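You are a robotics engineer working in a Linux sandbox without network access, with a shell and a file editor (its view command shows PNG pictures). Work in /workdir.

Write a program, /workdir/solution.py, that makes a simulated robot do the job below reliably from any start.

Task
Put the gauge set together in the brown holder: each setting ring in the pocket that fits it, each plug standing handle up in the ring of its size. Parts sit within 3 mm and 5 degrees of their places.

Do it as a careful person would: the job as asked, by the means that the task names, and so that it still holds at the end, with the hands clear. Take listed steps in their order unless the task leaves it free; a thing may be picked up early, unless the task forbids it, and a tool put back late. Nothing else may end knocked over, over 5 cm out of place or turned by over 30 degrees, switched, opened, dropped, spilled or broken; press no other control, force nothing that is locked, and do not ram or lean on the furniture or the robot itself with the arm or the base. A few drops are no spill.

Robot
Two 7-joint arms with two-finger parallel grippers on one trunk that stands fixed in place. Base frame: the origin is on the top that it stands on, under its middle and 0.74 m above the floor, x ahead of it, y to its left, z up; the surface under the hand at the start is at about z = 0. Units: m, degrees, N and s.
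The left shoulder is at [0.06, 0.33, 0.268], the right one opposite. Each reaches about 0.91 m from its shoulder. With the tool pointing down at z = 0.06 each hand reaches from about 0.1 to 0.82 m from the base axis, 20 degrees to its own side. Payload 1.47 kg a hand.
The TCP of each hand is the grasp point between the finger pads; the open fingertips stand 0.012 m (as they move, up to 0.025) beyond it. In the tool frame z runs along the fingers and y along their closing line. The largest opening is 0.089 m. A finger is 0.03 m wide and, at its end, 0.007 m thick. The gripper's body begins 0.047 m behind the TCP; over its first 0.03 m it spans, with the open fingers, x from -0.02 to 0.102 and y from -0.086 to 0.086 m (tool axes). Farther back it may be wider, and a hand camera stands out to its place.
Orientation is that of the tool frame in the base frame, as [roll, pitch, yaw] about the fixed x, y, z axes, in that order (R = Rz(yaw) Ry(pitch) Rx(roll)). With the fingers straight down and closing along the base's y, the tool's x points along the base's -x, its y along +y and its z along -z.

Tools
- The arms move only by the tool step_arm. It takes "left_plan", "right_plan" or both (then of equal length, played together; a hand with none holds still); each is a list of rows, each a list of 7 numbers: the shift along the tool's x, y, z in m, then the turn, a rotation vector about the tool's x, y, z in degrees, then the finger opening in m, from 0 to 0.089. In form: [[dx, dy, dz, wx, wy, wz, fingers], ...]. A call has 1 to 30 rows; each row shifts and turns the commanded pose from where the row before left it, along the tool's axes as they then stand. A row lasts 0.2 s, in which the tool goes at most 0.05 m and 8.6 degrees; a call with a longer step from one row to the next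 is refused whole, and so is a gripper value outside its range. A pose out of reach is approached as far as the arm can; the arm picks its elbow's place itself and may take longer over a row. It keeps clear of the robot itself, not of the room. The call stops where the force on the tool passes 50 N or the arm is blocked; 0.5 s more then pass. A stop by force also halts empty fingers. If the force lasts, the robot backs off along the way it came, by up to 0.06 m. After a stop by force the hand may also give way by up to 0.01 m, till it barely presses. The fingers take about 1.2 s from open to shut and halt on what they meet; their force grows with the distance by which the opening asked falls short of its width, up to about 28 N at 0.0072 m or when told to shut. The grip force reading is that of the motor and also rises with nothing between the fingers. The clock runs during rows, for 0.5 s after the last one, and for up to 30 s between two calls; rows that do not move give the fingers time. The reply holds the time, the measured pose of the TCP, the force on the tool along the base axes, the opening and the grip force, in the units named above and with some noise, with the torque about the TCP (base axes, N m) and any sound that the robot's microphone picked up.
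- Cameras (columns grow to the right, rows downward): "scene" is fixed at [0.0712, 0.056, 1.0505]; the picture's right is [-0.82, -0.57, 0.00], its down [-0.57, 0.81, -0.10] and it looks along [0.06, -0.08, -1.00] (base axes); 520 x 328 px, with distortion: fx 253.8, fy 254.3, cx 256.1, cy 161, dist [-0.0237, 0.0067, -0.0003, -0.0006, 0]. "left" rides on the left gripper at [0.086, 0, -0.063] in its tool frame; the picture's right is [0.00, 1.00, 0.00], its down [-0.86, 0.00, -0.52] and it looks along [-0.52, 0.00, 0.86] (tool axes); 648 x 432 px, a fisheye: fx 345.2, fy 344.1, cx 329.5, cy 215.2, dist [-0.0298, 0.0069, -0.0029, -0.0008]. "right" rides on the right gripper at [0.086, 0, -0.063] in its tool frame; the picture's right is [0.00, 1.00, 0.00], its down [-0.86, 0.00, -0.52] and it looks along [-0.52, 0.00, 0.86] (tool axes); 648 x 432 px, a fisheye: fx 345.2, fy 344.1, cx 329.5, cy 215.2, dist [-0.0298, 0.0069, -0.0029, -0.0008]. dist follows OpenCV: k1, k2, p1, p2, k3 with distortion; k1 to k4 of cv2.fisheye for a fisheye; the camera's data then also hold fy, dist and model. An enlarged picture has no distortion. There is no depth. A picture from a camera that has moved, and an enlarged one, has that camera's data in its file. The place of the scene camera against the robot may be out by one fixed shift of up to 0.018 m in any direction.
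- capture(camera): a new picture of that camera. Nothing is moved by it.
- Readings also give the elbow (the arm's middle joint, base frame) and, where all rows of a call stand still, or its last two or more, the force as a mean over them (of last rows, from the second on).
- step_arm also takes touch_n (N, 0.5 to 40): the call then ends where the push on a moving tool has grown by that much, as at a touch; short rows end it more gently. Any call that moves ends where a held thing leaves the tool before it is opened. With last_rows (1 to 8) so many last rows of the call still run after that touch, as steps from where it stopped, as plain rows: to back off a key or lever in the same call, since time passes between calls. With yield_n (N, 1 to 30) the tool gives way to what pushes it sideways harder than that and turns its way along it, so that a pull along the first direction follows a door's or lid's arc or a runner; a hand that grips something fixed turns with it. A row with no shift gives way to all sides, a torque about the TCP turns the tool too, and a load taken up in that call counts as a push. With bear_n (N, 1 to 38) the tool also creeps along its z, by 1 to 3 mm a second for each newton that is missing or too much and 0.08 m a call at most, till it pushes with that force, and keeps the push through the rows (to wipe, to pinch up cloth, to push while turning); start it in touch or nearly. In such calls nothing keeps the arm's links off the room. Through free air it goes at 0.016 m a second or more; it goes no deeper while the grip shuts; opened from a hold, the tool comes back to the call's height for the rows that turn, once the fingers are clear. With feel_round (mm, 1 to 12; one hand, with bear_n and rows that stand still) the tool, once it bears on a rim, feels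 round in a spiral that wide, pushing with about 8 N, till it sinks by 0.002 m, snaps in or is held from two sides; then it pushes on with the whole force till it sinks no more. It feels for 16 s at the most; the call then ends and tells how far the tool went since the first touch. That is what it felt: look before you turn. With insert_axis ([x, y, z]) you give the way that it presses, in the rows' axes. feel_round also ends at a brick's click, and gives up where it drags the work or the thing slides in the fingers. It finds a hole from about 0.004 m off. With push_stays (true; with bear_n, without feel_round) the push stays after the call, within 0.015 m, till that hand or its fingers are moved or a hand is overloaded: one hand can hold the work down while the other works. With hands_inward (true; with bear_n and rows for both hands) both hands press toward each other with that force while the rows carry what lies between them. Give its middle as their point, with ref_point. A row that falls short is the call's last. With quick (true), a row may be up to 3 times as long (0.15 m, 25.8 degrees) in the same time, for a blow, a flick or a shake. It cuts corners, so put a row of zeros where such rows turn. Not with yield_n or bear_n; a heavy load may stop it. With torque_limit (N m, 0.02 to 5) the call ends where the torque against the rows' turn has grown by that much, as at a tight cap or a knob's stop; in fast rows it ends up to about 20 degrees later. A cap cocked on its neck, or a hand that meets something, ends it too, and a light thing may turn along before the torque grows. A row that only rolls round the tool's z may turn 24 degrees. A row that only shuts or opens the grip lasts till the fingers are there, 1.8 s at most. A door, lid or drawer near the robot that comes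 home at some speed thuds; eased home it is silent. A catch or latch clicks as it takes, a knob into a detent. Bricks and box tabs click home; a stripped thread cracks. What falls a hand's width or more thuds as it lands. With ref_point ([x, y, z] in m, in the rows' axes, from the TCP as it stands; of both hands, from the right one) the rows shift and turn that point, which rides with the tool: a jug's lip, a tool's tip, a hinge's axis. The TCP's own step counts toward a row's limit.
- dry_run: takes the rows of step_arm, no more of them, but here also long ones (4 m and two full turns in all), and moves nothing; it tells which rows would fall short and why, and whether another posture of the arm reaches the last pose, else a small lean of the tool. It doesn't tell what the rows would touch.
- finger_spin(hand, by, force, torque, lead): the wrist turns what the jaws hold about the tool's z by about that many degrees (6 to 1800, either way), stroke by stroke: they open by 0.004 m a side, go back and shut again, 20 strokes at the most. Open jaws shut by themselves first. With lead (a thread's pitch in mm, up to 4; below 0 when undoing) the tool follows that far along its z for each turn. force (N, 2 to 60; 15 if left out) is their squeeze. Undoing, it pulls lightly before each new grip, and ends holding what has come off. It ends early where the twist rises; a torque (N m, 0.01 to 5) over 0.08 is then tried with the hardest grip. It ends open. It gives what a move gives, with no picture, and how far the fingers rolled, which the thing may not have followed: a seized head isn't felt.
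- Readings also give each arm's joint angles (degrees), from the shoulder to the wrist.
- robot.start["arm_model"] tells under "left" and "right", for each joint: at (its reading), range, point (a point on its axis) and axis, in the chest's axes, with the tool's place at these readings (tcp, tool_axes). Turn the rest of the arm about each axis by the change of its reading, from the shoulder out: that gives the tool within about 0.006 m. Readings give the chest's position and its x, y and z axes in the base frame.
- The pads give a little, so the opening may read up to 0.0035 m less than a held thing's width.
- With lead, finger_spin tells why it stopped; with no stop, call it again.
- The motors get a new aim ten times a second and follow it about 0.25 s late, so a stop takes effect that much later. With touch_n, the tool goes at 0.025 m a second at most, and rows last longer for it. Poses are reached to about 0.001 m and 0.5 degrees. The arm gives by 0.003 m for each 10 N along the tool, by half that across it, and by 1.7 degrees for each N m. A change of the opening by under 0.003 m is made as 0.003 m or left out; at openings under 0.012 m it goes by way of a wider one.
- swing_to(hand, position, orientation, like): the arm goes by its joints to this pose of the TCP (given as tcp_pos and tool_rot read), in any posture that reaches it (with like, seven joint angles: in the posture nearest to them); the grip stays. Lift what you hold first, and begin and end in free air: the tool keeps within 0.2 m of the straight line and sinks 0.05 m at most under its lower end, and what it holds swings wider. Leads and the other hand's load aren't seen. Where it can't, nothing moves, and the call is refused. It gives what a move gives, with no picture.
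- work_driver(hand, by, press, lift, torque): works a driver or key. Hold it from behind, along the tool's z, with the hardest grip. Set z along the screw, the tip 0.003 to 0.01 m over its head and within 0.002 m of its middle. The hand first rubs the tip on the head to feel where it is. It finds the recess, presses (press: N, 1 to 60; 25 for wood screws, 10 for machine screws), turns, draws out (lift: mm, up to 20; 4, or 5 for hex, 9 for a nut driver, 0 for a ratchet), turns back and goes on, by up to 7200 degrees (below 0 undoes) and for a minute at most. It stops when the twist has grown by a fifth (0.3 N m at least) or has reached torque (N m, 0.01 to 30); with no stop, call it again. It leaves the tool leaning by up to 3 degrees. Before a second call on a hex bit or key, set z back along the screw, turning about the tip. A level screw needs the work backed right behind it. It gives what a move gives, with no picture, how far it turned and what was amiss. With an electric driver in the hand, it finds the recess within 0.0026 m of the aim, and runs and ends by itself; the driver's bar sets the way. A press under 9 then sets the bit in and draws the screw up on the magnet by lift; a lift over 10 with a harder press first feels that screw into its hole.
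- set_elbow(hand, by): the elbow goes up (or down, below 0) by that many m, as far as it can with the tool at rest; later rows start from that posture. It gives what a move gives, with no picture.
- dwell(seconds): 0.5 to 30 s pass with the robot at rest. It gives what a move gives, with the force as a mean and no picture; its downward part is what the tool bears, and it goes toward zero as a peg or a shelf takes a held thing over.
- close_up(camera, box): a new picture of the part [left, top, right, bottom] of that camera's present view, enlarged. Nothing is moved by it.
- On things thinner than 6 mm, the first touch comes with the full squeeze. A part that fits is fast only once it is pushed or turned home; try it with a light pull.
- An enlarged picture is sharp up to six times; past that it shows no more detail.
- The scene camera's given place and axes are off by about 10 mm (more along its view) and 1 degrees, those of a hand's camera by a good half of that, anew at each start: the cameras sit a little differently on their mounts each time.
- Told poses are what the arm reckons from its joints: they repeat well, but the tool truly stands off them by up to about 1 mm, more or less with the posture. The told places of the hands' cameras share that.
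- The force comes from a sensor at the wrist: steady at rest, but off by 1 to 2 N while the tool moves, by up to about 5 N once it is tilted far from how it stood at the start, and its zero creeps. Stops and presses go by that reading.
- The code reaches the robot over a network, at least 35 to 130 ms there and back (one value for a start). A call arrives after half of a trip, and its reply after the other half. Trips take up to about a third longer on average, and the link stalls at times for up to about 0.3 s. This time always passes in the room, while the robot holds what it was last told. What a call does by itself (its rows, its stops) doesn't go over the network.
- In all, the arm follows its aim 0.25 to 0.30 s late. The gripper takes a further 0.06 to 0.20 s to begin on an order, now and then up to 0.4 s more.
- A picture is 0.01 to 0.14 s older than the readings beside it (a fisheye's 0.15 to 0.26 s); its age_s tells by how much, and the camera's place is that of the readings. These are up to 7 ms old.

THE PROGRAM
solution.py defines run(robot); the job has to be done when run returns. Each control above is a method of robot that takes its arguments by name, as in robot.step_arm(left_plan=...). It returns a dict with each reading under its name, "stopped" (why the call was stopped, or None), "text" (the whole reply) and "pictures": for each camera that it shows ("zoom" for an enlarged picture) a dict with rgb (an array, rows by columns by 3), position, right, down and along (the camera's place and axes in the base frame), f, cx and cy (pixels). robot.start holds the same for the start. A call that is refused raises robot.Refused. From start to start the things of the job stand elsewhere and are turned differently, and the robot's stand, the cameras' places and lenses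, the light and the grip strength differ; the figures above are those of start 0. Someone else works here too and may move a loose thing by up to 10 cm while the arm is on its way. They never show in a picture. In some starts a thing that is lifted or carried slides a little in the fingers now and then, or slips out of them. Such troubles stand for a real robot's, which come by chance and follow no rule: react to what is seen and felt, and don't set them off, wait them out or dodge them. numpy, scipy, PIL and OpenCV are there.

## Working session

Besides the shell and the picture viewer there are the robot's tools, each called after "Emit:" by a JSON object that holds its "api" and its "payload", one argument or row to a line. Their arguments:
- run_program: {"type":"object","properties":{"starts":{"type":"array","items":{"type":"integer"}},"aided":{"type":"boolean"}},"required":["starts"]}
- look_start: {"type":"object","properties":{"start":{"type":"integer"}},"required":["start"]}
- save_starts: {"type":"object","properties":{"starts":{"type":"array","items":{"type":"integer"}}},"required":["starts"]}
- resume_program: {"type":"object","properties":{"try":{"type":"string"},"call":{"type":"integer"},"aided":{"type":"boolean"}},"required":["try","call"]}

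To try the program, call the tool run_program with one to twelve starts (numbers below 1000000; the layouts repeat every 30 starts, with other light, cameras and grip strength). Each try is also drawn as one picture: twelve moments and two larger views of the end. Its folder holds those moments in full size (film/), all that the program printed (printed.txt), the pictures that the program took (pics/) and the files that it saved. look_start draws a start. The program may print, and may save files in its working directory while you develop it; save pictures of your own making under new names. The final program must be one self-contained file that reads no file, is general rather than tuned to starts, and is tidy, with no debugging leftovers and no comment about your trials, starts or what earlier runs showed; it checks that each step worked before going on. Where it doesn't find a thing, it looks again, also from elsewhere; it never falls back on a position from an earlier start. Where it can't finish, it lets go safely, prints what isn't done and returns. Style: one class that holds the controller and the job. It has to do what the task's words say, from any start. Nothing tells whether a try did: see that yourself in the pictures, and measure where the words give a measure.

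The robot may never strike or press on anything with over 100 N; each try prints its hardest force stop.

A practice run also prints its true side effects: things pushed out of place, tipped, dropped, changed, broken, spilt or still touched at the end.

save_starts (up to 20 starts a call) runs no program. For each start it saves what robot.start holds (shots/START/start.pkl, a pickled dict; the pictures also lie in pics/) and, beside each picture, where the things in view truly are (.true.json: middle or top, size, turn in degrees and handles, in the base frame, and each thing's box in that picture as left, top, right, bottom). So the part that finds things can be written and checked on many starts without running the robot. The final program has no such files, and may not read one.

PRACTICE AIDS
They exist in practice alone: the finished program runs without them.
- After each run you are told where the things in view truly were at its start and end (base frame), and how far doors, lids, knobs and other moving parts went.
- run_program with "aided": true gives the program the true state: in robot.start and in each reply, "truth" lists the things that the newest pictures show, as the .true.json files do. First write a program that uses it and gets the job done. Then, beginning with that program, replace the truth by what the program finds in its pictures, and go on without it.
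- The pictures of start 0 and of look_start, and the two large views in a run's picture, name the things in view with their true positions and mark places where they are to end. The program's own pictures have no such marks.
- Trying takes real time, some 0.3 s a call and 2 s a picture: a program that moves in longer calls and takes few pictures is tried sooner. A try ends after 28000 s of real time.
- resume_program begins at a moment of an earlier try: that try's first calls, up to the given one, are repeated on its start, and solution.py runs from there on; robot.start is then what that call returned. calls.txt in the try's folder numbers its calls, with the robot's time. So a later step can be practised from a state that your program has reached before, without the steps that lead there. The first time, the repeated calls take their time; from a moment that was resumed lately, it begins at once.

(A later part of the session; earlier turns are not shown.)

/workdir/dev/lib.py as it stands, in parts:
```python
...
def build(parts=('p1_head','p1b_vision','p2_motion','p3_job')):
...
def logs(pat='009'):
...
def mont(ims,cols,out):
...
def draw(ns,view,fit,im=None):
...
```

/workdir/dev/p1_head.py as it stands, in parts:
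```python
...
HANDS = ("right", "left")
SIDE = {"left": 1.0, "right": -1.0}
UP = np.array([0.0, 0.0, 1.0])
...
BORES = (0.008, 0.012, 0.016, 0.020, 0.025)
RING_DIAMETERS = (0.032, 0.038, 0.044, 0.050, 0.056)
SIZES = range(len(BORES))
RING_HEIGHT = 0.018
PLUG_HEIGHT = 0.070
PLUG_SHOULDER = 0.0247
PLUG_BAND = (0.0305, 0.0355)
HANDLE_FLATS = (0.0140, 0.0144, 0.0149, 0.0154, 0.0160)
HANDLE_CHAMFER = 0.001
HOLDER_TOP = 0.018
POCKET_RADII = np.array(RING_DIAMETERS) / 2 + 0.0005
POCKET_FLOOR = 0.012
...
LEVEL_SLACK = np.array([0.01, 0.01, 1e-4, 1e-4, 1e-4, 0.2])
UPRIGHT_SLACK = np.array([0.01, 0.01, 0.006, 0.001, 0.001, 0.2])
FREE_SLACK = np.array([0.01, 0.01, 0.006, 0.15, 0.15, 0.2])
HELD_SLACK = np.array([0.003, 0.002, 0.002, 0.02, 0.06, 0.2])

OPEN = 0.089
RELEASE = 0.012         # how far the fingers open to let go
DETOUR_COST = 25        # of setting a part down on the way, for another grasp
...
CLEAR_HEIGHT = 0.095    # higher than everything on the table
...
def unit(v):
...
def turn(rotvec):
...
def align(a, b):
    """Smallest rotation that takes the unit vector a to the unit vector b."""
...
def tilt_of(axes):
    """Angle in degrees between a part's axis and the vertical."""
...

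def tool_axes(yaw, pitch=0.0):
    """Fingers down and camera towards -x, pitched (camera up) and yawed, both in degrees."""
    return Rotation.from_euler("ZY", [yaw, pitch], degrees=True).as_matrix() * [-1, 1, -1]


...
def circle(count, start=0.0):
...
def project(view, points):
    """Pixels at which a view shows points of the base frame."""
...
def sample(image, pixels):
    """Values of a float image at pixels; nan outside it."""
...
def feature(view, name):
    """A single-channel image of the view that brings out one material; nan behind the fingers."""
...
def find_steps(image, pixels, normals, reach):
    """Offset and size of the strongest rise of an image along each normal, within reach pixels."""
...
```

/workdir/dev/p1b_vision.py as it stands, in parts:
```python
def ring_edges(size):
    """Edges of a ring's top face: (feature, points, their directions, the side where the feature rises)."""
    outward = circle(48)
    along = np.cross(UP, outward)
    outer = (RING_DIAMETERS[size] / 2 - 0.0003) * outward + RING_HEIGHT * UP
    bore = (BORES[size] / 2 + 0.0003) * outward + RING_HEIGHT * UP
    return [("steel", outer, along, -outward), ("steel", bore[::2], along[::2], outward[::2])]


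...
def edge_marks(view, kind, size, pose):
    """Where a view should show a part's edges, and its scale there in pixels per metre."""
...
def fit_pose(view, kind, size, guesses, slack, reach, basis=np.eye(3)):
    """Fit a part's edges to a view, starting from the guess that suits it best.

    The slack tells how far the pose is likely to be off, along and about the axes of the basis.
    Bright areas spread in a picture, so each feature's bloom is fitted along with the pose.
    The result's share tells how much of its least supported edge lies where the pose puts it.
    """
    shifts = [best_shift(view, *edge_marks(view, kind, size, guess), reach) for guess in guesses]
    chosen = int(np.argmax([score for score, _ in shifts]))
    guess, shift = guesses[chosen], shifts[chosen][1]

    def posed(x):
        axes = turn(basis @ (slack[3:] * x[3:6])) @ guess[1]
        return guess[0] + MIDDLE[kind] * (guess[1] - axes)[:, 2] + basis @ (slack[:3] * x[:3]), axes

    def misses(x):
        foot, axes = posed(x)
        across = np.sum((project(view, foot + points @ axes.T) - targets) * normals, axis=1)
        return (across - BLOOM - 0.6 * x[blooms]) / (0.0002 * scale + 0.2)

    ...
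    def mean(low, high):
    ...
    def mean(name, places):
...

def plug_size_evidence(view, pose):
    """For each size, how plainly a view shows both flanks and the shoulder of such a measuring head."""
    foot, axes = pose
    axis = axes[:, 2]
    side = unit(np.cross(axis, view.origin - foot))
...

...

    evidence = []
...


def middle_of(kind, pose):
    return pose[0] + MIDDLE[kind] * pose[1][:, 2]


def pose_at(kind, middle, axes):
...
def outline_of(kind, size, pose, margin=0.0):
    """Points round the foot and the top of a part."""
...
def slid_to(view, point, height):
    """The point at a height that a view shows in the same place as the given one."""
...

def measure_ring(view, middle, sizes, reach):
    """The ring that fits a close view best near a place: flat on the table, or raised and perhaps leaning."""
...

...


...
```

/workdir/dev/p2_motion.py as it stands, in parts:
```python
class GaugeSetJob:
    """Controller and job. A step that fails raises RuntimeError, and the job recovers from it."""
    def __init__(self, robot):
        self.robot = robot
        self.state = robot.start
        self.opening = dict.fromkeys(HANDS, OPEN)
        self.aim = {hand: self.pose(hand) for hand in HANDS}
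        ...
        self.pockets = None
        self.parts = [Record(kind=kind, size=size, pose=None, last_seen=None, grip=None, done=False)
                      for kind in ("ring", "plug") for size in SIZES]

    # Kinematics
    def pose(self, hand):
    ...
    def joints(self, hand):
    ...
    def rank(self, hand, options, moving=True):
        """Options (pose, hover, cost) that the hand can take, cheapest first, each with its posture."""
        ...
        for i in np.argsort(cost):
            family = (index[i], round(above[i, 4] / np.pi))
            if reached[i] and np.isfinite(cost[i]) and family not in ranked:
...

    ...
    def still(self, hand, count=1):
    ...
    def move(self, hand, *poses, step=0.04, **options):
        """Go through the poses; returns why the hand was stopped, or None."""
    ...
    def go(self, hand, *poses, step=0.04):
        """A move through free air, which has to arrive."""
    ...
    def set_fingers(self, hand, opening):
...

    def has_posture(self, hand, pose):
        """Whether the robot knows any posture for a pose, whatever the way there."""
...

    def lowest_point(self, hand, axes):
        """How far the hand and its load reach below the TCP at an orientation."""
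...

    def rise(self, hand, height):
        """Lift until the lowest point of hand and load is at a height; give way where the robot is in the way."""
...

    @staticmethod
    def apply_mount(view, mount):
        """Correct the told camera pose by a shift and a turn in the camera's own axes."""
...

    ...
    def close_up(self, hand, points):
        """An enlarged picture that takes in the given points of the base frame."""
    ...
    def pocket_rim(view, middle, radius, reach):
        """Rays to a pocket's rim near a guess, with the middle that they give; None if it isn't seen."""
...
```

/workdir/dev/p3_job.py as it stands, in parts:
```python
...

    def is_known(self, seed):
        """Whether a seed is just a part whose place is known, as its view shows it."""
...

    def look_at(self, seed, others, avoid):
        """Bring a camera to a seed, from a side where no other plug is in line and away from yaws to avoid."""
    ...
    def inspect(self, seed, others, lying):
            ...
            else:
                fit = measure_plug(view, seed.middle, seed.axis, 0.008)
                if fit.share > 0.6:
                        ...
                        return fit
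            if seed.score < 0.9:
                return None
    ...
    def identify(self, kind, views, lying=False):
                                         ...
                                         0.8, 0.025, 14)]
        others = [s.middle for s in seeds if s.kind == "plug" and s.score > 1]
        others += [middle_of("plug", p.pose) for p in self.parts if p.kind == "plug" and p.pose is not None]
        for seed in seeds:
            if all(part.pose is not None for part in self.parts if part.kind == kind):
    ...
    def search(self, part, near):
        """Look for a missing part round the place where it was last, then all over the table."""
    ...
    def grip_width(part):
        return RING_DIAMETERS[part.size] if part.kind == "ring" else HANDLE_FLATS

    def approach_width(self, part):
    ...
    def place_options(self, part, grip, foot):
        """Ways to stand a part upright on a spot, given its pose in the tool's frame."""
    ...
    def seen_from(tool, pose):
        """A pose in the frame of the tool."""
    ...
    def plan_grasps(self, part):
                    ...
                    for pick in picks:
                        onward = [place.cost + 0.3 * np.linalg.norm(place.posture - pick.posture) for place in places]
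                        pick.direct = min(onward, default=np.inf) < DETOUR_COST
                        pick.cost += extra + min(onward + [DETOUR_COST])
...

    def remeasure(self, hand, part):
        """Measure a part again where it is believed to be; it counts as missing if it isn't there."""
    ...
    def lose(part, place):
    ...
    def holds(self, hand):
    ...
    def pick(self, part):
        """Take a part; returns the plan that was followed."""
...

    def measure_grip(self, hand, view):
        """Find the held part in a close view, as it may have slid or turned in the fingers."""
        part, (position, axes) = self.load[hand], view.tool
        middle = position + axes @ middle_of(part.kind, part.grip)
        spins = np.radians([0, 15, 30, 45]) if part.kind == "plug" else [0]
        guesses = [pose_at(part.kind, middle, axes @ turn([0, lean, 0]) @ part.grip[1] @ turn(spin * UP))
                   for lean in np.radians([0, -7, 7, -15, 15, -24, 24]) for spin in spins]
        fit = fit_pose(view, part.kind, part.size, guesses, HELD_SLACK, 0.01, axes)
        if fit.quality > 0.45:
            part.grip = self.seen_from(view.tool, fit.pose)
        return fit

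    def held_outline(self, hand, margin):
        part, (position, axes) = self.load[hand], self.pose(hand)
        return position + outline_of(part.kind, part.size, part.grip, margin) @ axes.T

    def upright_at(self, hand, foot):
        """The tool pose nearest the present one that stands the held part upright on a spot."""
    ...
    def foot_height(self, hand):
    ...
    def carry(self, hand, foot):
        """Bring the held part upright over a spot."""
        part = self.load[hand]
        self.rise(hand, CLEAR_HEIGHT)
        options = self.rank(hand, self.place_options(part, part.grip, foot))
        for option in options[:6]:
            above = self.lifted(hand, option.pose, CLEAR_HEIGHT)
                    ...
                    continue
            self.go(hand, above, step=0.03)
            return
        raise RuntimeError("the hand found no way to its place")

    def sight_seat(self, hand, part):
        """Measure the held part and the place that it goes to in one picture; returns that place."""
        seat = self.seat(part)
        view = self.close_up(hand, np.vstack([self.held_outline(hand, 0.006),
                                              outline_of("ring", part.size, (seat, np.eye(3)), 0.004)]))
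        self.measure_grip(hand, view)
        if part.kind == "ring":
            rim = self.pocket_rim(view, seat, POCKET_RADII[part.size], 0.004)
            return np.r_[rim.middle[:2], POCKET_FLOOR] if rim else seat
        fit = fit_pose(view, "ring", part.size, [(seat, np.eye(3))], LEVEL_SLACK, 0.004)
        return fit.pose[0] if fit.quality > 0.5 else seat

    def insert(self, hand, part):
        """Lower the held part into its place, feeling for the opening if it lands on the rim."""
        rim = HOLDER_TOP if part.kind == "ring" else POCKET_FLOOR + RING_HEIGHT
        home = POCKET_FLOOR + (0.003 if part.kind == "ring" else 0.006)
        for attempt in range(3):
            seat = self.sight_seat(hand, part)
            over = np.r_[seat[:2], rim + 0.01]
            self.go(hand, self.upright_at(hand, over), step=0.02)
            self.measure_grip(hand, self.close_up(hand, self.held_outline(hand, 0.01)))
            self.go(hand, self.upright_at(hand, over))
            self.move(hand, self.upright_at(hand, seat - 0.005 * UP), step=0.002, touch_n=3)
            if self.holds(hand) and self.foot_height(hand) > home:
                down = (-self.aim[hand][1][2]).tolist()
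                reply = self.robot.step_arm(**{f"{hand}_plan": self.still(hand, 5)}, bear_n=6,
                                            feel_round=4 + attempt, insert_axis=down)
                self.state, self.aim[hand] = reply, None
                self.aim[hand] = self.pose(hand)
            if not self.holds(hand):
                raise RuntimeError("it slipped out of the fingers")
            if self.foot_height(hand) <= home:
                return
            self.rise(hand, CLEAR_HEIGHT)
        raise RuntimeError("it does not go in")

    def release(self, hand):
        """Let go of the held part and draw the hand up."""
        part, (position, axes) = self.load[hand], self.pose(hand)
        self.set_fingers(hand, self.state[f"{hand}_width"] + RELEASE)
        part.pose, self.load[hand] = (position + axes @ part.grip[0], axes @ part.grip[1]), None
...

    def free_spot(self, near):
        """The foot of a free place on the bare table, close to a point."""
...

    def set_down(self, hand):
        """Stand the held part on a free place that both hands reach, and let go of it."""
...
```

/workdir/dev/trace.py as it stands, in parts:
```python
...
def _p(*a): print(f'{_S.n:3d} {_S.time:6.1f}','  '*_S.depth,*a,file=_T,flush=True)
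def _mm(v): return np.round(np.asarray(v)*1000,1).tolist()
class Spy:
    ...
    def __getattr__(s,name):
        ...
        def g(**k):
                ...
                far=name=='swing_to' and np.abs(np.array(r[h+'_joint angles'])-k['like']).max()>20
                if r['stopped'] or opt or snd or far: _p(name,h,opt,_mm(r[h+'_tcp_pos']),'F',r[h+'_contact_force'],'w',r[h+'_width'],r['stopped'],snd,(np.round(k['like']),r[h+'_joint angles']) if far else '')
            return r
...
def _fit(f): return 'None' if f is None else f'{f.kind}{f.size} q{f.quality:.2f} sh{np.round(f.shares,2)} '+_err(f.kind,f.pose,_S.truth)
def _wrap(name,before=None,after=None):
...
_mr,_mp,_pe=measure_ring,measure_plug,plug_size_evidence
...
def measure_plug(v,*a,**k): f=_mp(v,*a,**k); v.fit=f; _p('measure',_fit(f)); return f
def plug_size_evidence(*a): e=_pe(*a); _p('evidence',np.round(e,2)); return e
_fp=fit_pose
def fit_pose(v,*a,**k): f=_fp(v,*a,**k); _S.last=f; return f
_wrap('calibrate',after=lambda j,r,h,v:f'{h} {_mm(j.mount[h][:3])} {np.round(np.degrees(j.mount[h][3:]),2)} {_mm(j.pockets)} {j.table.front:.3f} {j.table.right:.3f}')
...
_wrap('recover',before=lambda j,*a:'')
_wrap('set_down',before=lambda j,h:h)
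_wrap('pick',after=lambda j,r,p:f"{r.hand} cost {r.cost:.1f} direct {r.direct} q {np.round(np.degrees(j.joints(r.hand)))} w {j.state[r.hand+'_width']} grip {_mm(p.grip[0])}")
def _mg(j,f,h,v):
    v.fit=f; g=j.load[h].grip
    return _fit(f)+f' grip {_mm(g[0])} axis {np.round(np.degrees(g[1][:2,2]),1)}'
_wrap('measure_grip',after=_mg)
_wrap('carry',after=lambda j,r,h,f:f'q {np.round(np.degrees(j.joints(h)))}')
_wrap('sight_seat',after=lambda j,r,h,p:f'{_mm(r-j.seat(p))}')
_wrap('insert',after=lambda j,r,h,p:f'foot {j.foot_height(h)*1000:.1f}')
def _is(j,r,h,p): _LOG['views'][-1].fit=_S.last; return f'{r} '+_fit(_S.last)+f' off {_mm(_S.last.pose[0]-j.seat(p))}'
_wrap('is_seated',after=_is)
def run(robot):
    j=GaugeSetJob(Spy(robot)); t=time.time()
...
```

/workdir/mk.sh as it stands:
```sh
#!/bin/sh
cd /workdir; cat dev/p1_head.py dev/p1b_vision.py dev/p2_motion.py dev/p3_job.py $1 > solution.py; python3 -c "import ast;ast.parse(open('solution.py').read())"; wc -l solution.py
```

View /workdir/tmp/a.png

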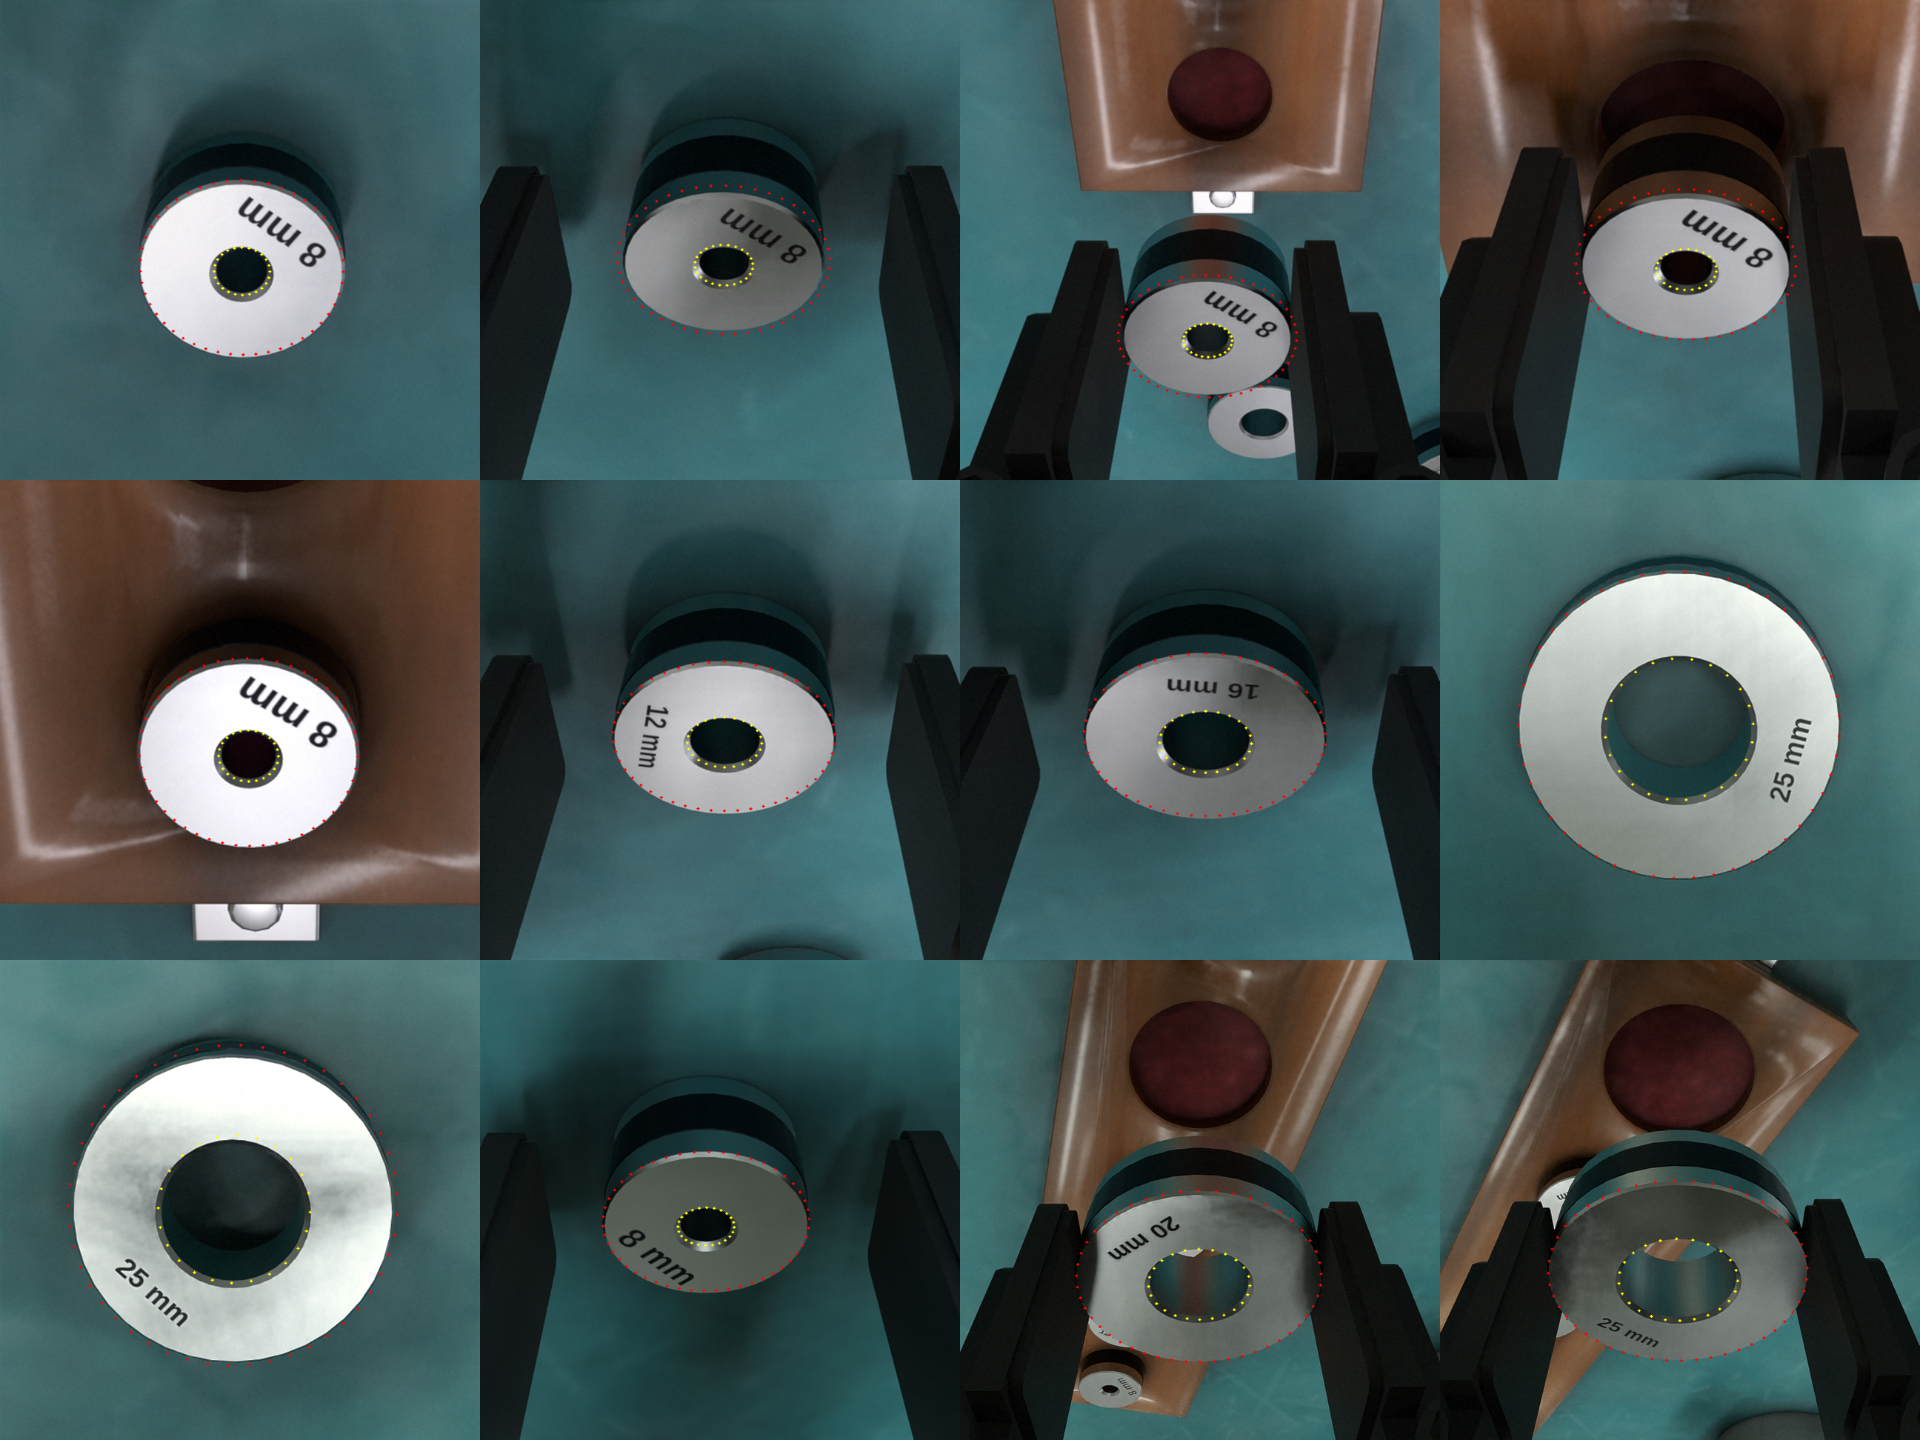

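```bash
cd /workdir; cat > tmp/t18.py <<'E'
import sys; sys.path.insert(0,'dev')
from lib import *
ns=build(); L=logs('010'); globals().update(ns)
V=[v for v in L[2]['views'] if v.n in (215,224)]+[v for v in L[0]['views'] if v.n in (132,)]
ims=[]
for v in V:
    print(v.n,np.round(v.fit.x,2),v.fit.quality, v.focal)
    f=feature(v,'steel'); g=np.uint8(np.clip((f-f.min())/np.ptp(f)*255,0,255))
    ims.append(draw(ns,v,v.fit,cv2.cvtColor(g,cv2.COLOR_GRAY2RGB)))
    marks,scale=edge_marks(v,'ring',v.fit.size,v.fit.pose)
    o,r=find_steps(f,marks[0].pixels,marks[0].normals,0.0007*scale); print(scale,np.round(o,1)[::3],np.round(r,2)[::3])
mont(ims,3,'tmp/a.png')
E
python3 tmp/t18.py
```

```text
215 [-0.19  0.36 -0.61  0.14  0.16 -0.82  1.28  0.  ] 0.7663732896901341 [907.6 907.6]
8515.167517741042 [-5.3  1.3 -1.6  6.   5.2  4.9  5.1  5.5  5.8  6.5 -3.2  5.5  6.5  6.5
  6.5  6.5] [0.25 0.02 0.02 0.61 0.56 0.53 0.47 0.49 0.5  0.14 0.02 0.06 0.39 0.15
 0.21 0.39]
224 [-0.25 -0.    0.28 -0.46 -1.98 -0.88  1.24  0.  ] 0.561936790244495 [1012.2 1012.2]
8821.667815609866 [ 4.6  7.5  6.5  3.9  2.   1.3  1.4  1.8  3.9  7.3 -4.9  4.6  4.6  4.8
  4.8  5.7] [0.22 0.02 0.57 0.5  0.55 0.53 0.57 0.59 0.64 0.66 0.04 0.16 0.17 0.73
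 0.65 0.34]
132 [-0.07  0.04 -0.44 -1.24  0.44 -0.67  0.25  0.  ] 0.8140437291150485 [1539.7 1539.7]
8013.358567570824 [6.  2.4 5.5 6.5 6.3 6.3 6.5 5.8 5.1 3.8 4.4 5.7 6.2 5.7 5.  3.5] [0.22 0.19 0.33 0.43 0.83 0.86 0.77 0.82 0.89 0.89 1.01 0.81 0.19 0.2
 0.43 0.37]
```

View /workdir/tmp/a.png

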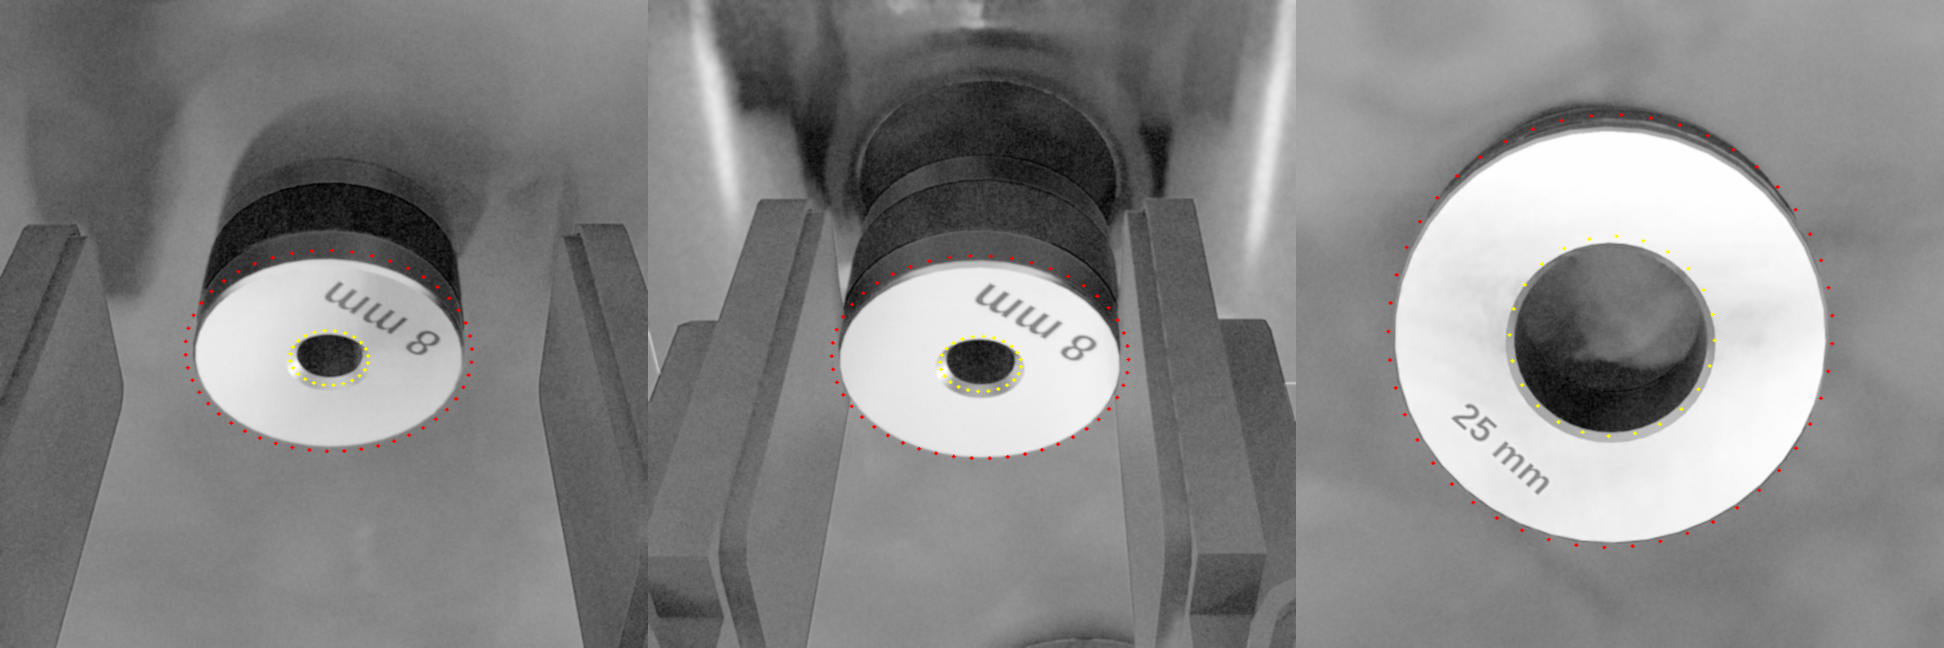

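```bash
cd /workdir; python3 - <<'E'
p='dev/p1b_vision.py'; s=open(p).read()
s=s.replace("    guess, shift = guesses[chosen], shifts[chosen][1]\n","    guess, shift = guesses[chosen], shifts[chosen][1]\n    slack = np.r_[slack, 0.2 if kind == \"plug\" else 0.0]\n")
open(p,'w').write(s)
p='dev/p1_head.py'; s=open(p).read()
import re
s=re.sub(r"(_SLACK = np.array\(\[.*), 0.2\]\)",r"\1])",s)
open(p,'w').write(s)
E
grep SLACK dev/p1_head.py
cat > tmp/t19.py <<'E'
import sys; sys.path.insert(0,'dev')
from lib import *
ns=build(); L=logs('010'); globals().update(ns)
V=[]
for s,l in L.items():
  for v in l['views']:
    f=getattr(v,'fit',None)
    if f is None or f.kind!='ring' or f.quality<0.5: continue
    c=f.pose[0]+0.009*f.pose[1][:,2]
    T=[t for t in v.truth if 'ring' in t['name']]
    t=min(T,key=lambda t:np.linalg.norm(c-t['centre']))
    if np.linalg.norm(c-t['centre'])>0.015 or t['tilt']>0: continue
    V.append((f.size,s,v,t,f))
print(len(V))
def test(a,az,b,bz):
    def ring_edges(size):
        outward = circle(48); along = np.cross(UP, outward)
        outer = (RING_DIAMETERS[size] / 2 - a*1e-3) * outward + (RING_HEIGHT-az*1e-3) * UP
        bore = (BORES[size] / 2 + b*1e-3) * outward + (RING_HEIGHT-bz*1e-3) * UP
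        return [("steel", outer, along, -outward), ("steel", bore[::2], along[::2], outward[::2])]
    ns['ring_edges']=ring_edges
    R=[]
    for size,s,v,t,f in V:
        g=fit_pose(v,'ring',size,[(np.array(t['centre'])-0.009*UP,np.eye(3))],FREE_SLACK,0.003)
        e=g.pose[0]+0.009*g.pose[1][:,2]-t['centre']
        R.append([g.quality,e[2]*1e3,tilt_of(g.pose[1]),g.share])
    R=np.array(R); print(a,az,b,bz,'q %.3f z %.2f+-%.2f max %.1f tilt %.2f max %.1f minshare %.2f'%(R[:,0].mean(),R[:,1].mean(),R[:,1].std(),abs(R[:,1]).max(),R[:,2].mean(),R[:,2].max(),R[:,3].min()),flush=True)
for p in [(.3,0,.3,0),(.3,0,0,.8),(.3,.3,0,.8),(.5,0,0,.8),(.1,.5,0,.8),(.3,.3,.15,.6),(.5,.3,0.1,.8),(.3,.3,0,1.0),(0,.7,0,.8)]: test(*p)
E
python3 tmp/t19.py
```

```text
LEVEL_SLACK = np.array([0.01, 0.01, 1e-4, 1e-4, 1e-4])
UPRIGHT_SLACK = np.array([0.01, 0.01, 0.006, 0.001, 0.001])
FREE_SLACK = np.array([0.01, 0.01, 0.006, 0.15, 0.15])
HELD_SLACK = np.array([0.003, 0.002, 0.002, 0.02, 0.06])
51
0.3 0 0.3 0 q 0.787 z -1.64+-0.99 max 3.9 tilt 1.99 max 5.6 minshare 0.46
0.3 0 0 0.8 q 0.869 z -0.56+-0.85 max 2.1 tilt 1.59 max 4.7 minshare 0.62
0.3 0.3 0 0.8 q 0.883 z -0.43+-0.83 max 2.0 tilt 1.61 max 4.8 minshare 0.62
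0.5 0 0 0.8 q 0.873 z 0.49+-0.98 max 3.2 tilt 1.63 max 4.9 minshare 0.62
0.1 0.5 0 0.8 q 0.868 z -1.40+-0.94 max 3.6 tilt 1.62 max 4.6 minshare 0.62
0.3 0.3 0.15 0.6 q 0.858 z -0.94+-0.86 max 2.8 tilt 1.76 max 5.1 minshare 0.71
0.5 0.3 0.1 0.8 q 0.873 z 0.37+-0.93 max 3.1 tilt 1.72 max 5.1 minshare 0.67
0.3 0.3 0 1.0 q 0.877 z -0.32+-0.84 max 1.9 tilt 1.60 max 4.7 minshare 0.62
0 0.7 0 0.8 q 0.842 z -1.85+-1.09 max 4.4 tilt 1.65 max 4.4 minshare 0.58
```

```bash
cd /workdir; python3 - <<'E'
def sub(p,a,b,n=1):
    s=open(p).read(); assert s.count(a)>=1,(p,a); open(p,'w').write(s.replace(a,b) if n==0 else s.replace(a,b,n))
def between(p,a,b,new):
    s=open(p).read(); i=s.index(a); j=s.index(b,i) if b else len(s); open(p,'w').write(s[:i]+new+s[j:])
H,V,M,J='dev/p1_head.py','dev/p1b_vision.py','dev/p2_motion.py','dev/p3_job.py'
sub(H,"HELD_SLACK = np.array([0.003, 0.002, 0.002, 0.02, 0.06])","HELD_SLACK = np.array([0.002, 0.002, 0.0005, 0.002, 0.002])\nSLID_SLACK = np.array([0.004, 0.002, 0.004, 0.01, 0.1])")
sub(V,"""    outer = (RING_DIAMETERS[size] / 2 - 0.0003) * outward + RING_HEIGHT * UP
    bore = (BORES[size] / 2 + 0.0003) * outward + RING_HEIGHT * UP
""","""    outer = (RING_DIAMETERS[size] / 2 - RING_CHAMFER / 2) * outward + (RING_HEIGHT - RING_CHAMFER / 2) * UP
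    bore = BORES[size] / 2 * outward + (RING_HEIGHT - RING_CHAMFER) * UP
""")
sub(H,"RING_HEIGHT = 0.018\n","RING_HEIGHT = 0.018\nRING_CHAMFER = 0.0008\n")
sub(H,"def tool_axes(",'''def wrist_turn(posture):
    """0 for a posture with the wrist the usual way round, 1 or -1 with the wrist flipped."""
    return round(posture[4] / np.pi)


def tool_axes(''')
between(V,"def plug_size_evidence","def middle_of",'''def plug_size_evidence(view, fit):
    """How plainly a view shows both flanks and the shoulder of the measuring head that a fitted plug should have."""
    foot, axis, radius = fit.pose[0], fit.pose[1][:, 2], BORES[fit.size] / 2
    side = unit(np.cross(axis, view.origin - foot))
    front = np.cross(side, axis)
    angles = np.radians(np.linspace(-75, 75, 25))[:, None]
    arc = np.cos(angles) * front + np.sin(angles) * side
    heights = np.linspace(0.008, 0.020, 25)[:, None] * axis
    channels = [np.log(c + 12) for c in cv2.split(cv2.GaussianBlur(view.rgb.astype(np.float32), (0, 0), 1.0))]

    def contrast(centres, outward):
        radii = radius + np.arange(-0.0009, 0.001, 0.00015)[:, None, None]
        values = np.array([sample(c, project(view, foot + centres + radii * outward)) for c in channels])
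        return np.nan_to_num(values[:, 4:] - values[:, :-4])

    flanks = [np.linalg.norm(contrast(heights, s * side).mean(axis=2), axis=0).max() for s in (1, -1)]
    shoulder = np.median(np.linalg.norm(contrast(PLUG_SHOULDER * axis - 0.0003 * arc, arc), axis=0).max(axis=0))
    return min(flanks) * np.sqrt(min(shoulder, 1.5))


''')
between(V,"def measure_ring",None,'''def measure_ring(view, middle, sizes, reach, floor=0.0):
    """The ring that fits a close view best near a place: flat on a floor, or at another height and perhaps leaning."""
    def best_fit(heights, leans, slack):
        guesses = [pose_at("ring", slid_to(view, middle, RING_HEIGHT + height), turn(lean))
                   for height in heights for lean in leans]
        return max((fit_pose(view, "ring", size, guesses, slack, reach) for size in sizes), key=lambda fit: fit.quality)

    flat = best_fit([floor], [np.zeros(3)], LEVEL_SLACK)
    if flat.quality > 0.85:
        return flat
    other = best_fit([0.0, 0.008, 0.018, 0.03], np.vstack([np.zeros(3), 0.25 * circle(6)]), FREE_SLACK)
    differs = abs(other.pose[0][2] - floor) > 0.003 or tilt_of(other.pose[1]) > 6
    return other if differs and other.quality > flat.quality + 0.1 else flat


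def measure_plug(view, middle, axis, size, reach):
    """The plug of a size that fits a close view best near a place: standing, leaning or lying about along an axis."""
    def best_fit(leans, slack):
        guesses = [pose_at("plug", middle, lean @ turn(spin * UP)) for lean in leans for spin in HANDLE_SPINS]
        return fit_pose(view, "plug", size, guesses, slack, reach)

    if axis[2] < 0.7:
        return best_fit([turn(swing * UP) @ align(UP, axis) for swing in np.radians([-8, -4, 0, 4, 8])], FREE_SLACK)
    upright = best_fit([np.eye(3)], UPRIGHT_SLACK)
    if upright.quality > 0.7:
        return upright
    leaning = best_fit([align(UP, axis), *turn(0.15 * circle(6))], FREE_SLACK)
    return leaning if tilt_of(leaning.pose[1]) > 5 and leaning.quality > upright.quality + 0.15 else upright
''')
sub(H,"HANDLE_CHAMFER = 0.001\n","HANDLE_CHAMFER = 0.001\nHANDLE_SPINS = np.radians([0, 15, 30, 45])\n")
sub(M,"round(above[i, 4] / np.pi)","wrist_turn(above[i])")
between(M,"    def has_posture","    def lowest_point","")
sub(M,"grip=None, done=False)","grip=None, tries=0, done=False)")
sub(M,"        self.state = robot.start\n","        self.troubles = (RuntimeError, robot.Refused)\n        self.state = robot.start\n")

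between(J,'''                fit = measure_plug(view, seed.middle, seed.axis, 0.008)''',"            if seed.score < 0.9:",'''                fits = [measure_plug(view, seed.middle, seed.axis, size, 0.008) for size in SIZES]
                evidence += [plug_size_evidence(view, fit) * (fit.share > 0.5) for fit in fits]
                fit = fits[evidence.argmax()]
                if fit.share > 0.6 and evidence.max() > max(0.1, 1.8 * np.sort(evidence)[-2]):
                    return fit
''')
sub(J,"else HANDLE_FLATS\n","else HANDLE_FLATS[part.size]\n")
sub(J,"onward = [place.cost + 0.3 * np.linalg.norm(place.posture - pick.posture) for place in places]",
"onward = [place.cost + 0.3 * np.linalg.norm(place.posture - pick.posture) for place in places\n                                  if wrist_turn(place.posture) == wrist_turn(pick.posture)]")
between(J,"    def remeasure","    @staticmethod\n    def lose",'''    def measure(self, hand, part, pose, floor, reach):
        """Fit a part to a close view of a pose that it may have."""
        view = self.close_up(hand, outline_of(part.kind, part.size, pose, reach + 0.002))
        middle = middle_of(part.kind, pose)
        if part.kind == "ring":
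            return measure_ring(view, middle, [part.size], reach, floor)
        return measure_plug(view, middle, pose[1][:, 2], part.size, reach)

    def remeasure(self, hand, part):
        """Measure a part again where it is believed to be; it counts as missing if it isn't there."""
        fit = self.measure(hand, part, part.pose, 0.0, 0.01)
        if fit.share < 0.5:
            self.lose(part, middle_of(part.kind, part.pose))
            raise RuntimeError("it is no longer where it was")
        part.pose = fit.pose

''')
between(J,"    def measure_grip","    def held_outline",'''    def measure_grip(self, hand, view):
        """Find the held part in a close view: as it was last, or slid and turned in the fingers."""
        part, (position, axes) = self.load[hand], view.tool
        middle = position + axes @ middle_of(part.kind, part.grip)

        def best_fit(leans, slack):
            guesses = [pose_at(part.kind, middle, axes @ turn([0, lean, 0]) @ part.grip[1] @ turn(spin * UP))
                       for lean in np.radians(leans) for spin in (HANDLE_SPINS if part.kind == "plug" else [0])]
            return fit_pose(view, part.kind, part.size, guesses, slack, 0.012, axes)

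        firm, slid = best_fit([0], HELD_SLACK), best_fit([0, -7, 7, -15, 15, -24, 24], SLID_SLACK)
        fit = slid if slid.quality > firm.quality + 0.08 else firm
        if fit.quality > 0.45:
            part.grip = self.seen_from(view.tool, fit.pose)
        return fit

''')
sub(J,"        options = self.rank(hand, self.place_options(part, part.grip, foot))\n","        options = [option for option in self.rank(hand, self.place_options(part, part.grip, foot))\n                   if wrist_turn(option.posture) == wrist_turn(self.joints(hand))]\n")
between(J,"    def sight_seat","    def free_spot",'''    def sight_seat(self, hand, part):
        """Measure the held part and the place that it goes to in one picture; returns that place."""
        seat = self.seat(part)
        view = self.close_up(hand, np.vstack([self.held_outline(hand, 0.008),
                                              outline_of("ring", part.size, (seat, np.eye(3)), 0.004)]))
        self.measure_grip(hand, view)
        if part.kind == "ring":
            rim = self.pocket_rim(view, seat, POCKET_RADII[part.size], 0.004)
            return np.r_[rim.middle[:2], POCKET_FLOOR] if rim else seat
        ring = self.part("ring", part.size)
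        fit = measure_ring(view, seat + RING_HEIGHT * UP, [part.size], 0.004, POCKET_FLOOR)
        if self.sits(ring, fit):
            return np.r_[fit.pose[0][:2], POCKET_FLOOR]
        if part.tries == 1:
            return seat
        ring.done = False
        raise RuntimeError("its ring does not seem to sit right")

    def insert(self, hand, part):
        """Lower the held part into its place, feeling for the opening if it lands on the rim."""
        rim = HOLDER_TOP if part.kind == "ring" else POCKET_FLOOR + RING_HEIGHT
        home = POCKET_FLOOR + (0.002 if part.kind == "ring" else 0.004)
        for attempt in range(3):
            seat = self.sight_seat(hand, part)
            over = np.r_[seat[:2], rim + 0.012]
            self.go(hand, self.upright_at(hand, over), step=0.02)
            self.measure_grip(hand, self.close_up(hand, self.held_outline(hand, 0.01)))
            self.go(hand, self.upright_at(hand, over))
            self.move(hand, self.upright_at(hand, seat - 0.005 * UP), step=0.002, touch_n=3)
            if self.holds(hand) and self.foot_height(hand) > home:
                self.state = self.robot.step_arm(**{f"{hand}_plan": self.still(hand, 5)}, bear_n=6, feel_round=4 + attempt,
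                                                 insert_axis=(-self.aim[hand][1][2]).tolist())
                self.aim[hand] = self.pose(hand)
            if not self.holds(hand):
                raise RuntimeError("it slipped out of the fingers")
            if self.foot_height(hand) <= home:
                return
            self.rise(hand, CLEAR_HEIGHT)
        raise RuntimeError("it does not go in")

    def release(self, hand):
        """Let go of the held part and draw the hand up."""
        part, (position, axes) = self.load[hand], self.pose(hand)
        self.set_fingers(hand, self.state[f"{hand}_width"] + RELEASE)
        part.pose, self.load[hand] = (position + axes @ part.grip[0], axes @ part.grip[1]), None
        self.rise(hand, CLEAR_HEIGHT)
        self.set_fingers(hand, OPEN)

    def sits(self, part, fit):
        """Whether a fit shows a part upright on the floor of its pocket."""
        offset = fit.pose[0] - self.seat(part)
        return fit.share > 0.5 and np.linalg.norm(offset[:2]) < 0.004 and abs(offset[2]) < 0.003 and tilt_of(fit.pose[1]) < 3

    def confirm(self, part, hand=None):
        """Check that a part is in its place: from where a hand is, then from other sides."""
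        seated = (self.seat(part), np.eye(3))
        seed, avoid = Record(kind=part.kind, middle=middle_of(part.kind, seated), axis=UP), []
        for look in range(3):
            if look or hand is None:
                hand = self.look_at(seed, self.plug_places(), avoid)
            if hand and self.sits(part, self.measure(hand, part, seated, POCKET_FLOOR, 0.006)):
                part.pose, part.done = seated, True
                return True
        self.lose(part, seated[0])
        return False

''')
sub(J,'''        others = [s.middle for s in seeds if s.kind == "plug" and s.score > 1]
        others += [middle_of("plug", p.pose) for p in self.parts if p.kind == "plug" and p.pose is not None]
''','''        others = self.plug_places() + [s.middle for s in seeds if s.kind == "plug" and s.score > 1]
''')
sub(J,"    def is_known(",'''    def plug_places(self):
        return [middle_of("plug", part.pose) for part in self.parts if part.kind == "plug" and part.pose is not None]

    def is_known(''')
between(J,"    def set_down",None,'''    def put_down(self, hand, spot):
        """Lower the held part onto a spot under the hand and let go of it."""
        self.measure_grip(hand, self.close_up(hand, self.held_outline(hand, 0.01)))
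        self.go(hand, self.upright_at(hand, spot + 0.02 * UP), step=0.02)
        self.move(hand, self.upright_at(hand, spot - 0.01 * UP), step=0.002, touch_n=2)
        self.release(hand)

    def set_aside(self, hand):
        """Stand the held part on a free place, if possible on one that both hands reach."""
        for near in ([0.40, 0.05 * SIDE[hand]], [0.36, 0.2 * SIDE[hand]], self.pose(hand)[0]):
            spot = self.free_spot(np.array(near))
            if self.carry(hand, spot):
                return self.put_down(hand, spot)
        raise RuntimeError("there is no free place within reach")

    def assemble(self, part):
        """One attempt to bring a part from wherever it is to its place."""
        if part.pose is not None and np.linalg.norm(part.pose[0] - self.seat(part)) < 0.005 and self.confirm(part):
            return
        if part.pose is None:
            self.search(part, part.last_seen)
        plan = self.pick(part)
        if not (plan.direct and self.carry(plan.hand, self.seat(part))):
            return self.set_aside(plan.hand)
        self.insert(plan.hand, part)
        self.release(plan.hand)
        if not self.confirm(part, plan.hand):
            raise RuntimeError("it does not sit right")

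    def recover(self, hand):
        """After a failed step: put down what is held, or note that it is lost, and lift the hand."""
        part = self.load[hand]
        if self.holds(hand):
            self.set_aside(hand)
        elif part:
            position, axes = self.pose(hand)
            self.lose(part, position + axes @ part.grip[0])
            self.load[hand] = None
            self.set_fingers(hand, self.approach_width(part))
        self.rise(hand, CLEAR_HEIGHT)

    def let_go(self, hand):
        """The last resort for a held part: straight down until it rests on something."""
        position, axes = self.aim[hand]
        for _ in range(3):
            if self.foot_height(hand) < 0.002 or self.move(hand, (position - self.foot_height(hand) * UP, axes), step=0.005, touch_n=2):
                break
        self.release(hand)

    def attempt(self, topic, step, *arguments):
        """Run a step; tell what went wrong if it fails."""
        try:
            step(*arguments)
        except self.troubles as trouble:
            print(f"Trouble with {topic}: {trouble}.")
            return False
        return True

    def free_hands(self):
        for hand in HANDS:
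            topic = f"the {hand} hand"
            if not any(self.attempt(topic, self.recover, hand) for _ in range(2)) and self.load[hand]:
                self.attempt(topic, self.let_go, hand)

    @staticmethod
    def name(part):
        return f"the {BORES[part.size] * 1000:.0f} mm {part.kind}"

    def next_part(self):
        """The first part that is still worth a try; a plug has to wait for its ring."""
        return next((part for part in self.parts if not part.done and part.tries < TRIES
                     and (part.kind == "ring" or self.part("ring", part.size).done)), None)

    def final_check(self):
        """Look at each pair once more, since later work may have disturbed it."""
        for size in SIZES:
            ring, plug = self.part("ring", size), self.part("plug", size)
            if ring.done:
                self.confirm(plug if plug.done else ring)

    def run(self):
        if any(self.attempt("the survey", self.survey) for _ in range(2)):
            while self.next_part():
                while part := self.next_part():
                    part.tries += 1
                    if not self.attempt(self.name(part), self.assemble, part):
                        self.free_hands()
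                self.attempt("the final check", self.final_check)
        for hand in HANDS:
            self.attempt(f"the {hand} hand", self.park, hand)
        missing = [self.name(part) for part in self.parts if not part.done]
        print(f"Not in place: {', '.join(missing)}." if missing else "All rings and plugs are in place.")


def run(robot):
    GaugeSetJob(robot).run()
''')
sub(J,'''        """Bring the held part upright over a spot."""''','''        """Bring the held part upright over a spot, if the hand finds a way there."""''')
sub(J,'''            self.go(hand, above, step=0.03)
            return
        raise RuntimeError("the hand found no way to its place")''','''            self.go(hand, above, step=0.03)
            return True
        return False''')
sub(H,"OPEN = 0.089\n","TRIES = 6               # for each part\nOPEN = 0.089\n")

T='dev/trace.py'
sub(T,"def plug_size_evidence(*a): e=_pe(*a); _p('evidence',np.round(e,2)); return e","def plug_size_evidence(*a): e=_pe(*a); _p('evidence',a[1].size,np.round(e,2)); return e")
sub(T,"_wrap('set_down',before=lambda j,h:h)","_wrap('set_aside',before=lambda j,h:h)\n_wrap('let_go',before=lambda j,h:h)\n_wrap('final_check',before=lambda j:'')")
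sub(T,"f'q {np.round(np.degrees(j.joints(h)))}')\n_wrap('sight","f'{r} q {np.round(np.degrees(j.joints(h)))}')\n_wrap('sight")
between(T,"def _is(","def run(","""_wrap('sits',after=lambda j,r,p,f:f'{r} off {_mm(f.pose[0]-j.seat(p))}')
""")
sub(T,"def fit_pose(v,*a,**k): f=_fp(v,*a,**k); _S.last=f; return f","def fit_pose(v,*a,**k): f=_fp(v,*a,**k); _S.prev=_S.last; _S.last=f; return f\n_S.last=None")
sub(T,"""    return _fit(f)+f' grip""","""    return f'[{"firm" if f is _S.prev else "SLID"} {_S.prev.quality:.2f} {_S.last.quality:.2f}] '+_fit(f)+f' grip""")
sub(T,"r['stopped'],snd,","(r['stopped'] or '').split('; the commanded')[0][14:],snd,")
E
./mk.sh dev/trace.py; python3 -c "import sys; print(sys.version)"; python3 -m pyflakes solution.py 2>/dev/null | head
```

```text
1474 solution.py
3.13.15 (main, Aug  5 2026, 12:25:43) [GCC 15.3.0]
```

```bash
cd /workdir; python3 - <<'E'
def sub(p,a,b,n=1):
    s=open(p).read(); assert s.count(a)>=1,(p,a); open(p,'w').write(s.replace(a,b) if n==0 else s.replace(a,b,n))
H,V,M,J='dev/p1_head.py','dev/p1b_vision.py','dev/p2_motion.py','dev/p3_job.py'
sub(J,'''        if part.tries == 1:
            return seat
        ring.done = False
''','''        if ring.doubted:
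            return seat
        ring.doubted, ring.done = True, False
''')
sub(M,"""Record(kind=kind, size=size, pose=None, last_seen=None, grip=None, tries=0, done=False)
""","""Record(kind=kind, size=size, pose=None, last_seen=None, grip=None,
                             tries=0, doubted=False, done=False)
""")
E
./mk.sh dev/trace.py; ls tmp/*.py; cat tmp/t14.py | head -50
```

```text
1475 solution.py
tmp/cat.py
tmp/lay.py
tmp/mont.py
tmp/t1.py
tmp/t10.py
tmp/t11.py
tmp/t12.py
tmp/t13.py
tmp/t14.py
tmp/t15.py
tmp/t16.py
tmp/t17.py
tmp/t18.py
tmp/t19.py
tmp/t2.py
tmp/t3.py
tmp/t4.py
tmp/t5.py
tmp/t6.py
tmp/t7.py
tmp/t8.py
tmp/t9.py
import sys; sys.path.insert(0,'dev')
from lib import *
ns=build(); globals().update(ns)
np.set_printoptions(linewidth=200,suppress=True,precision=2)
L=logs(); E=[[] for _ in range(5)]
for s,l in L.items():
    for k,(p,v) in enumerate(l.get('id',[])):
        foot=np.array(p['centre'])-[0,0,0.035]
        f=fit_pose(v,'plug',0,[(foot,turn(UP*np.radians(y))) for y in (0,15,30,45)],np.array([.01,.01,.01,1e-4,1e-4,0.2]),0.006)
        e=plug_size_evidence(v,f.pose); E[k].append(np.c_[e[:,:2].min(1),e[:,:2].max(1),e[:,2]])
for k in range(5):
    e=np.array(E[k]); print('true',k)
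    for j,n in enumerate(('minflank','maxflank','arc')): print('  ',n,'min',e[:,:,j].min(0),'med',np.median(e[:,:,j],0),'max',e[:,:,j].max(0))
```

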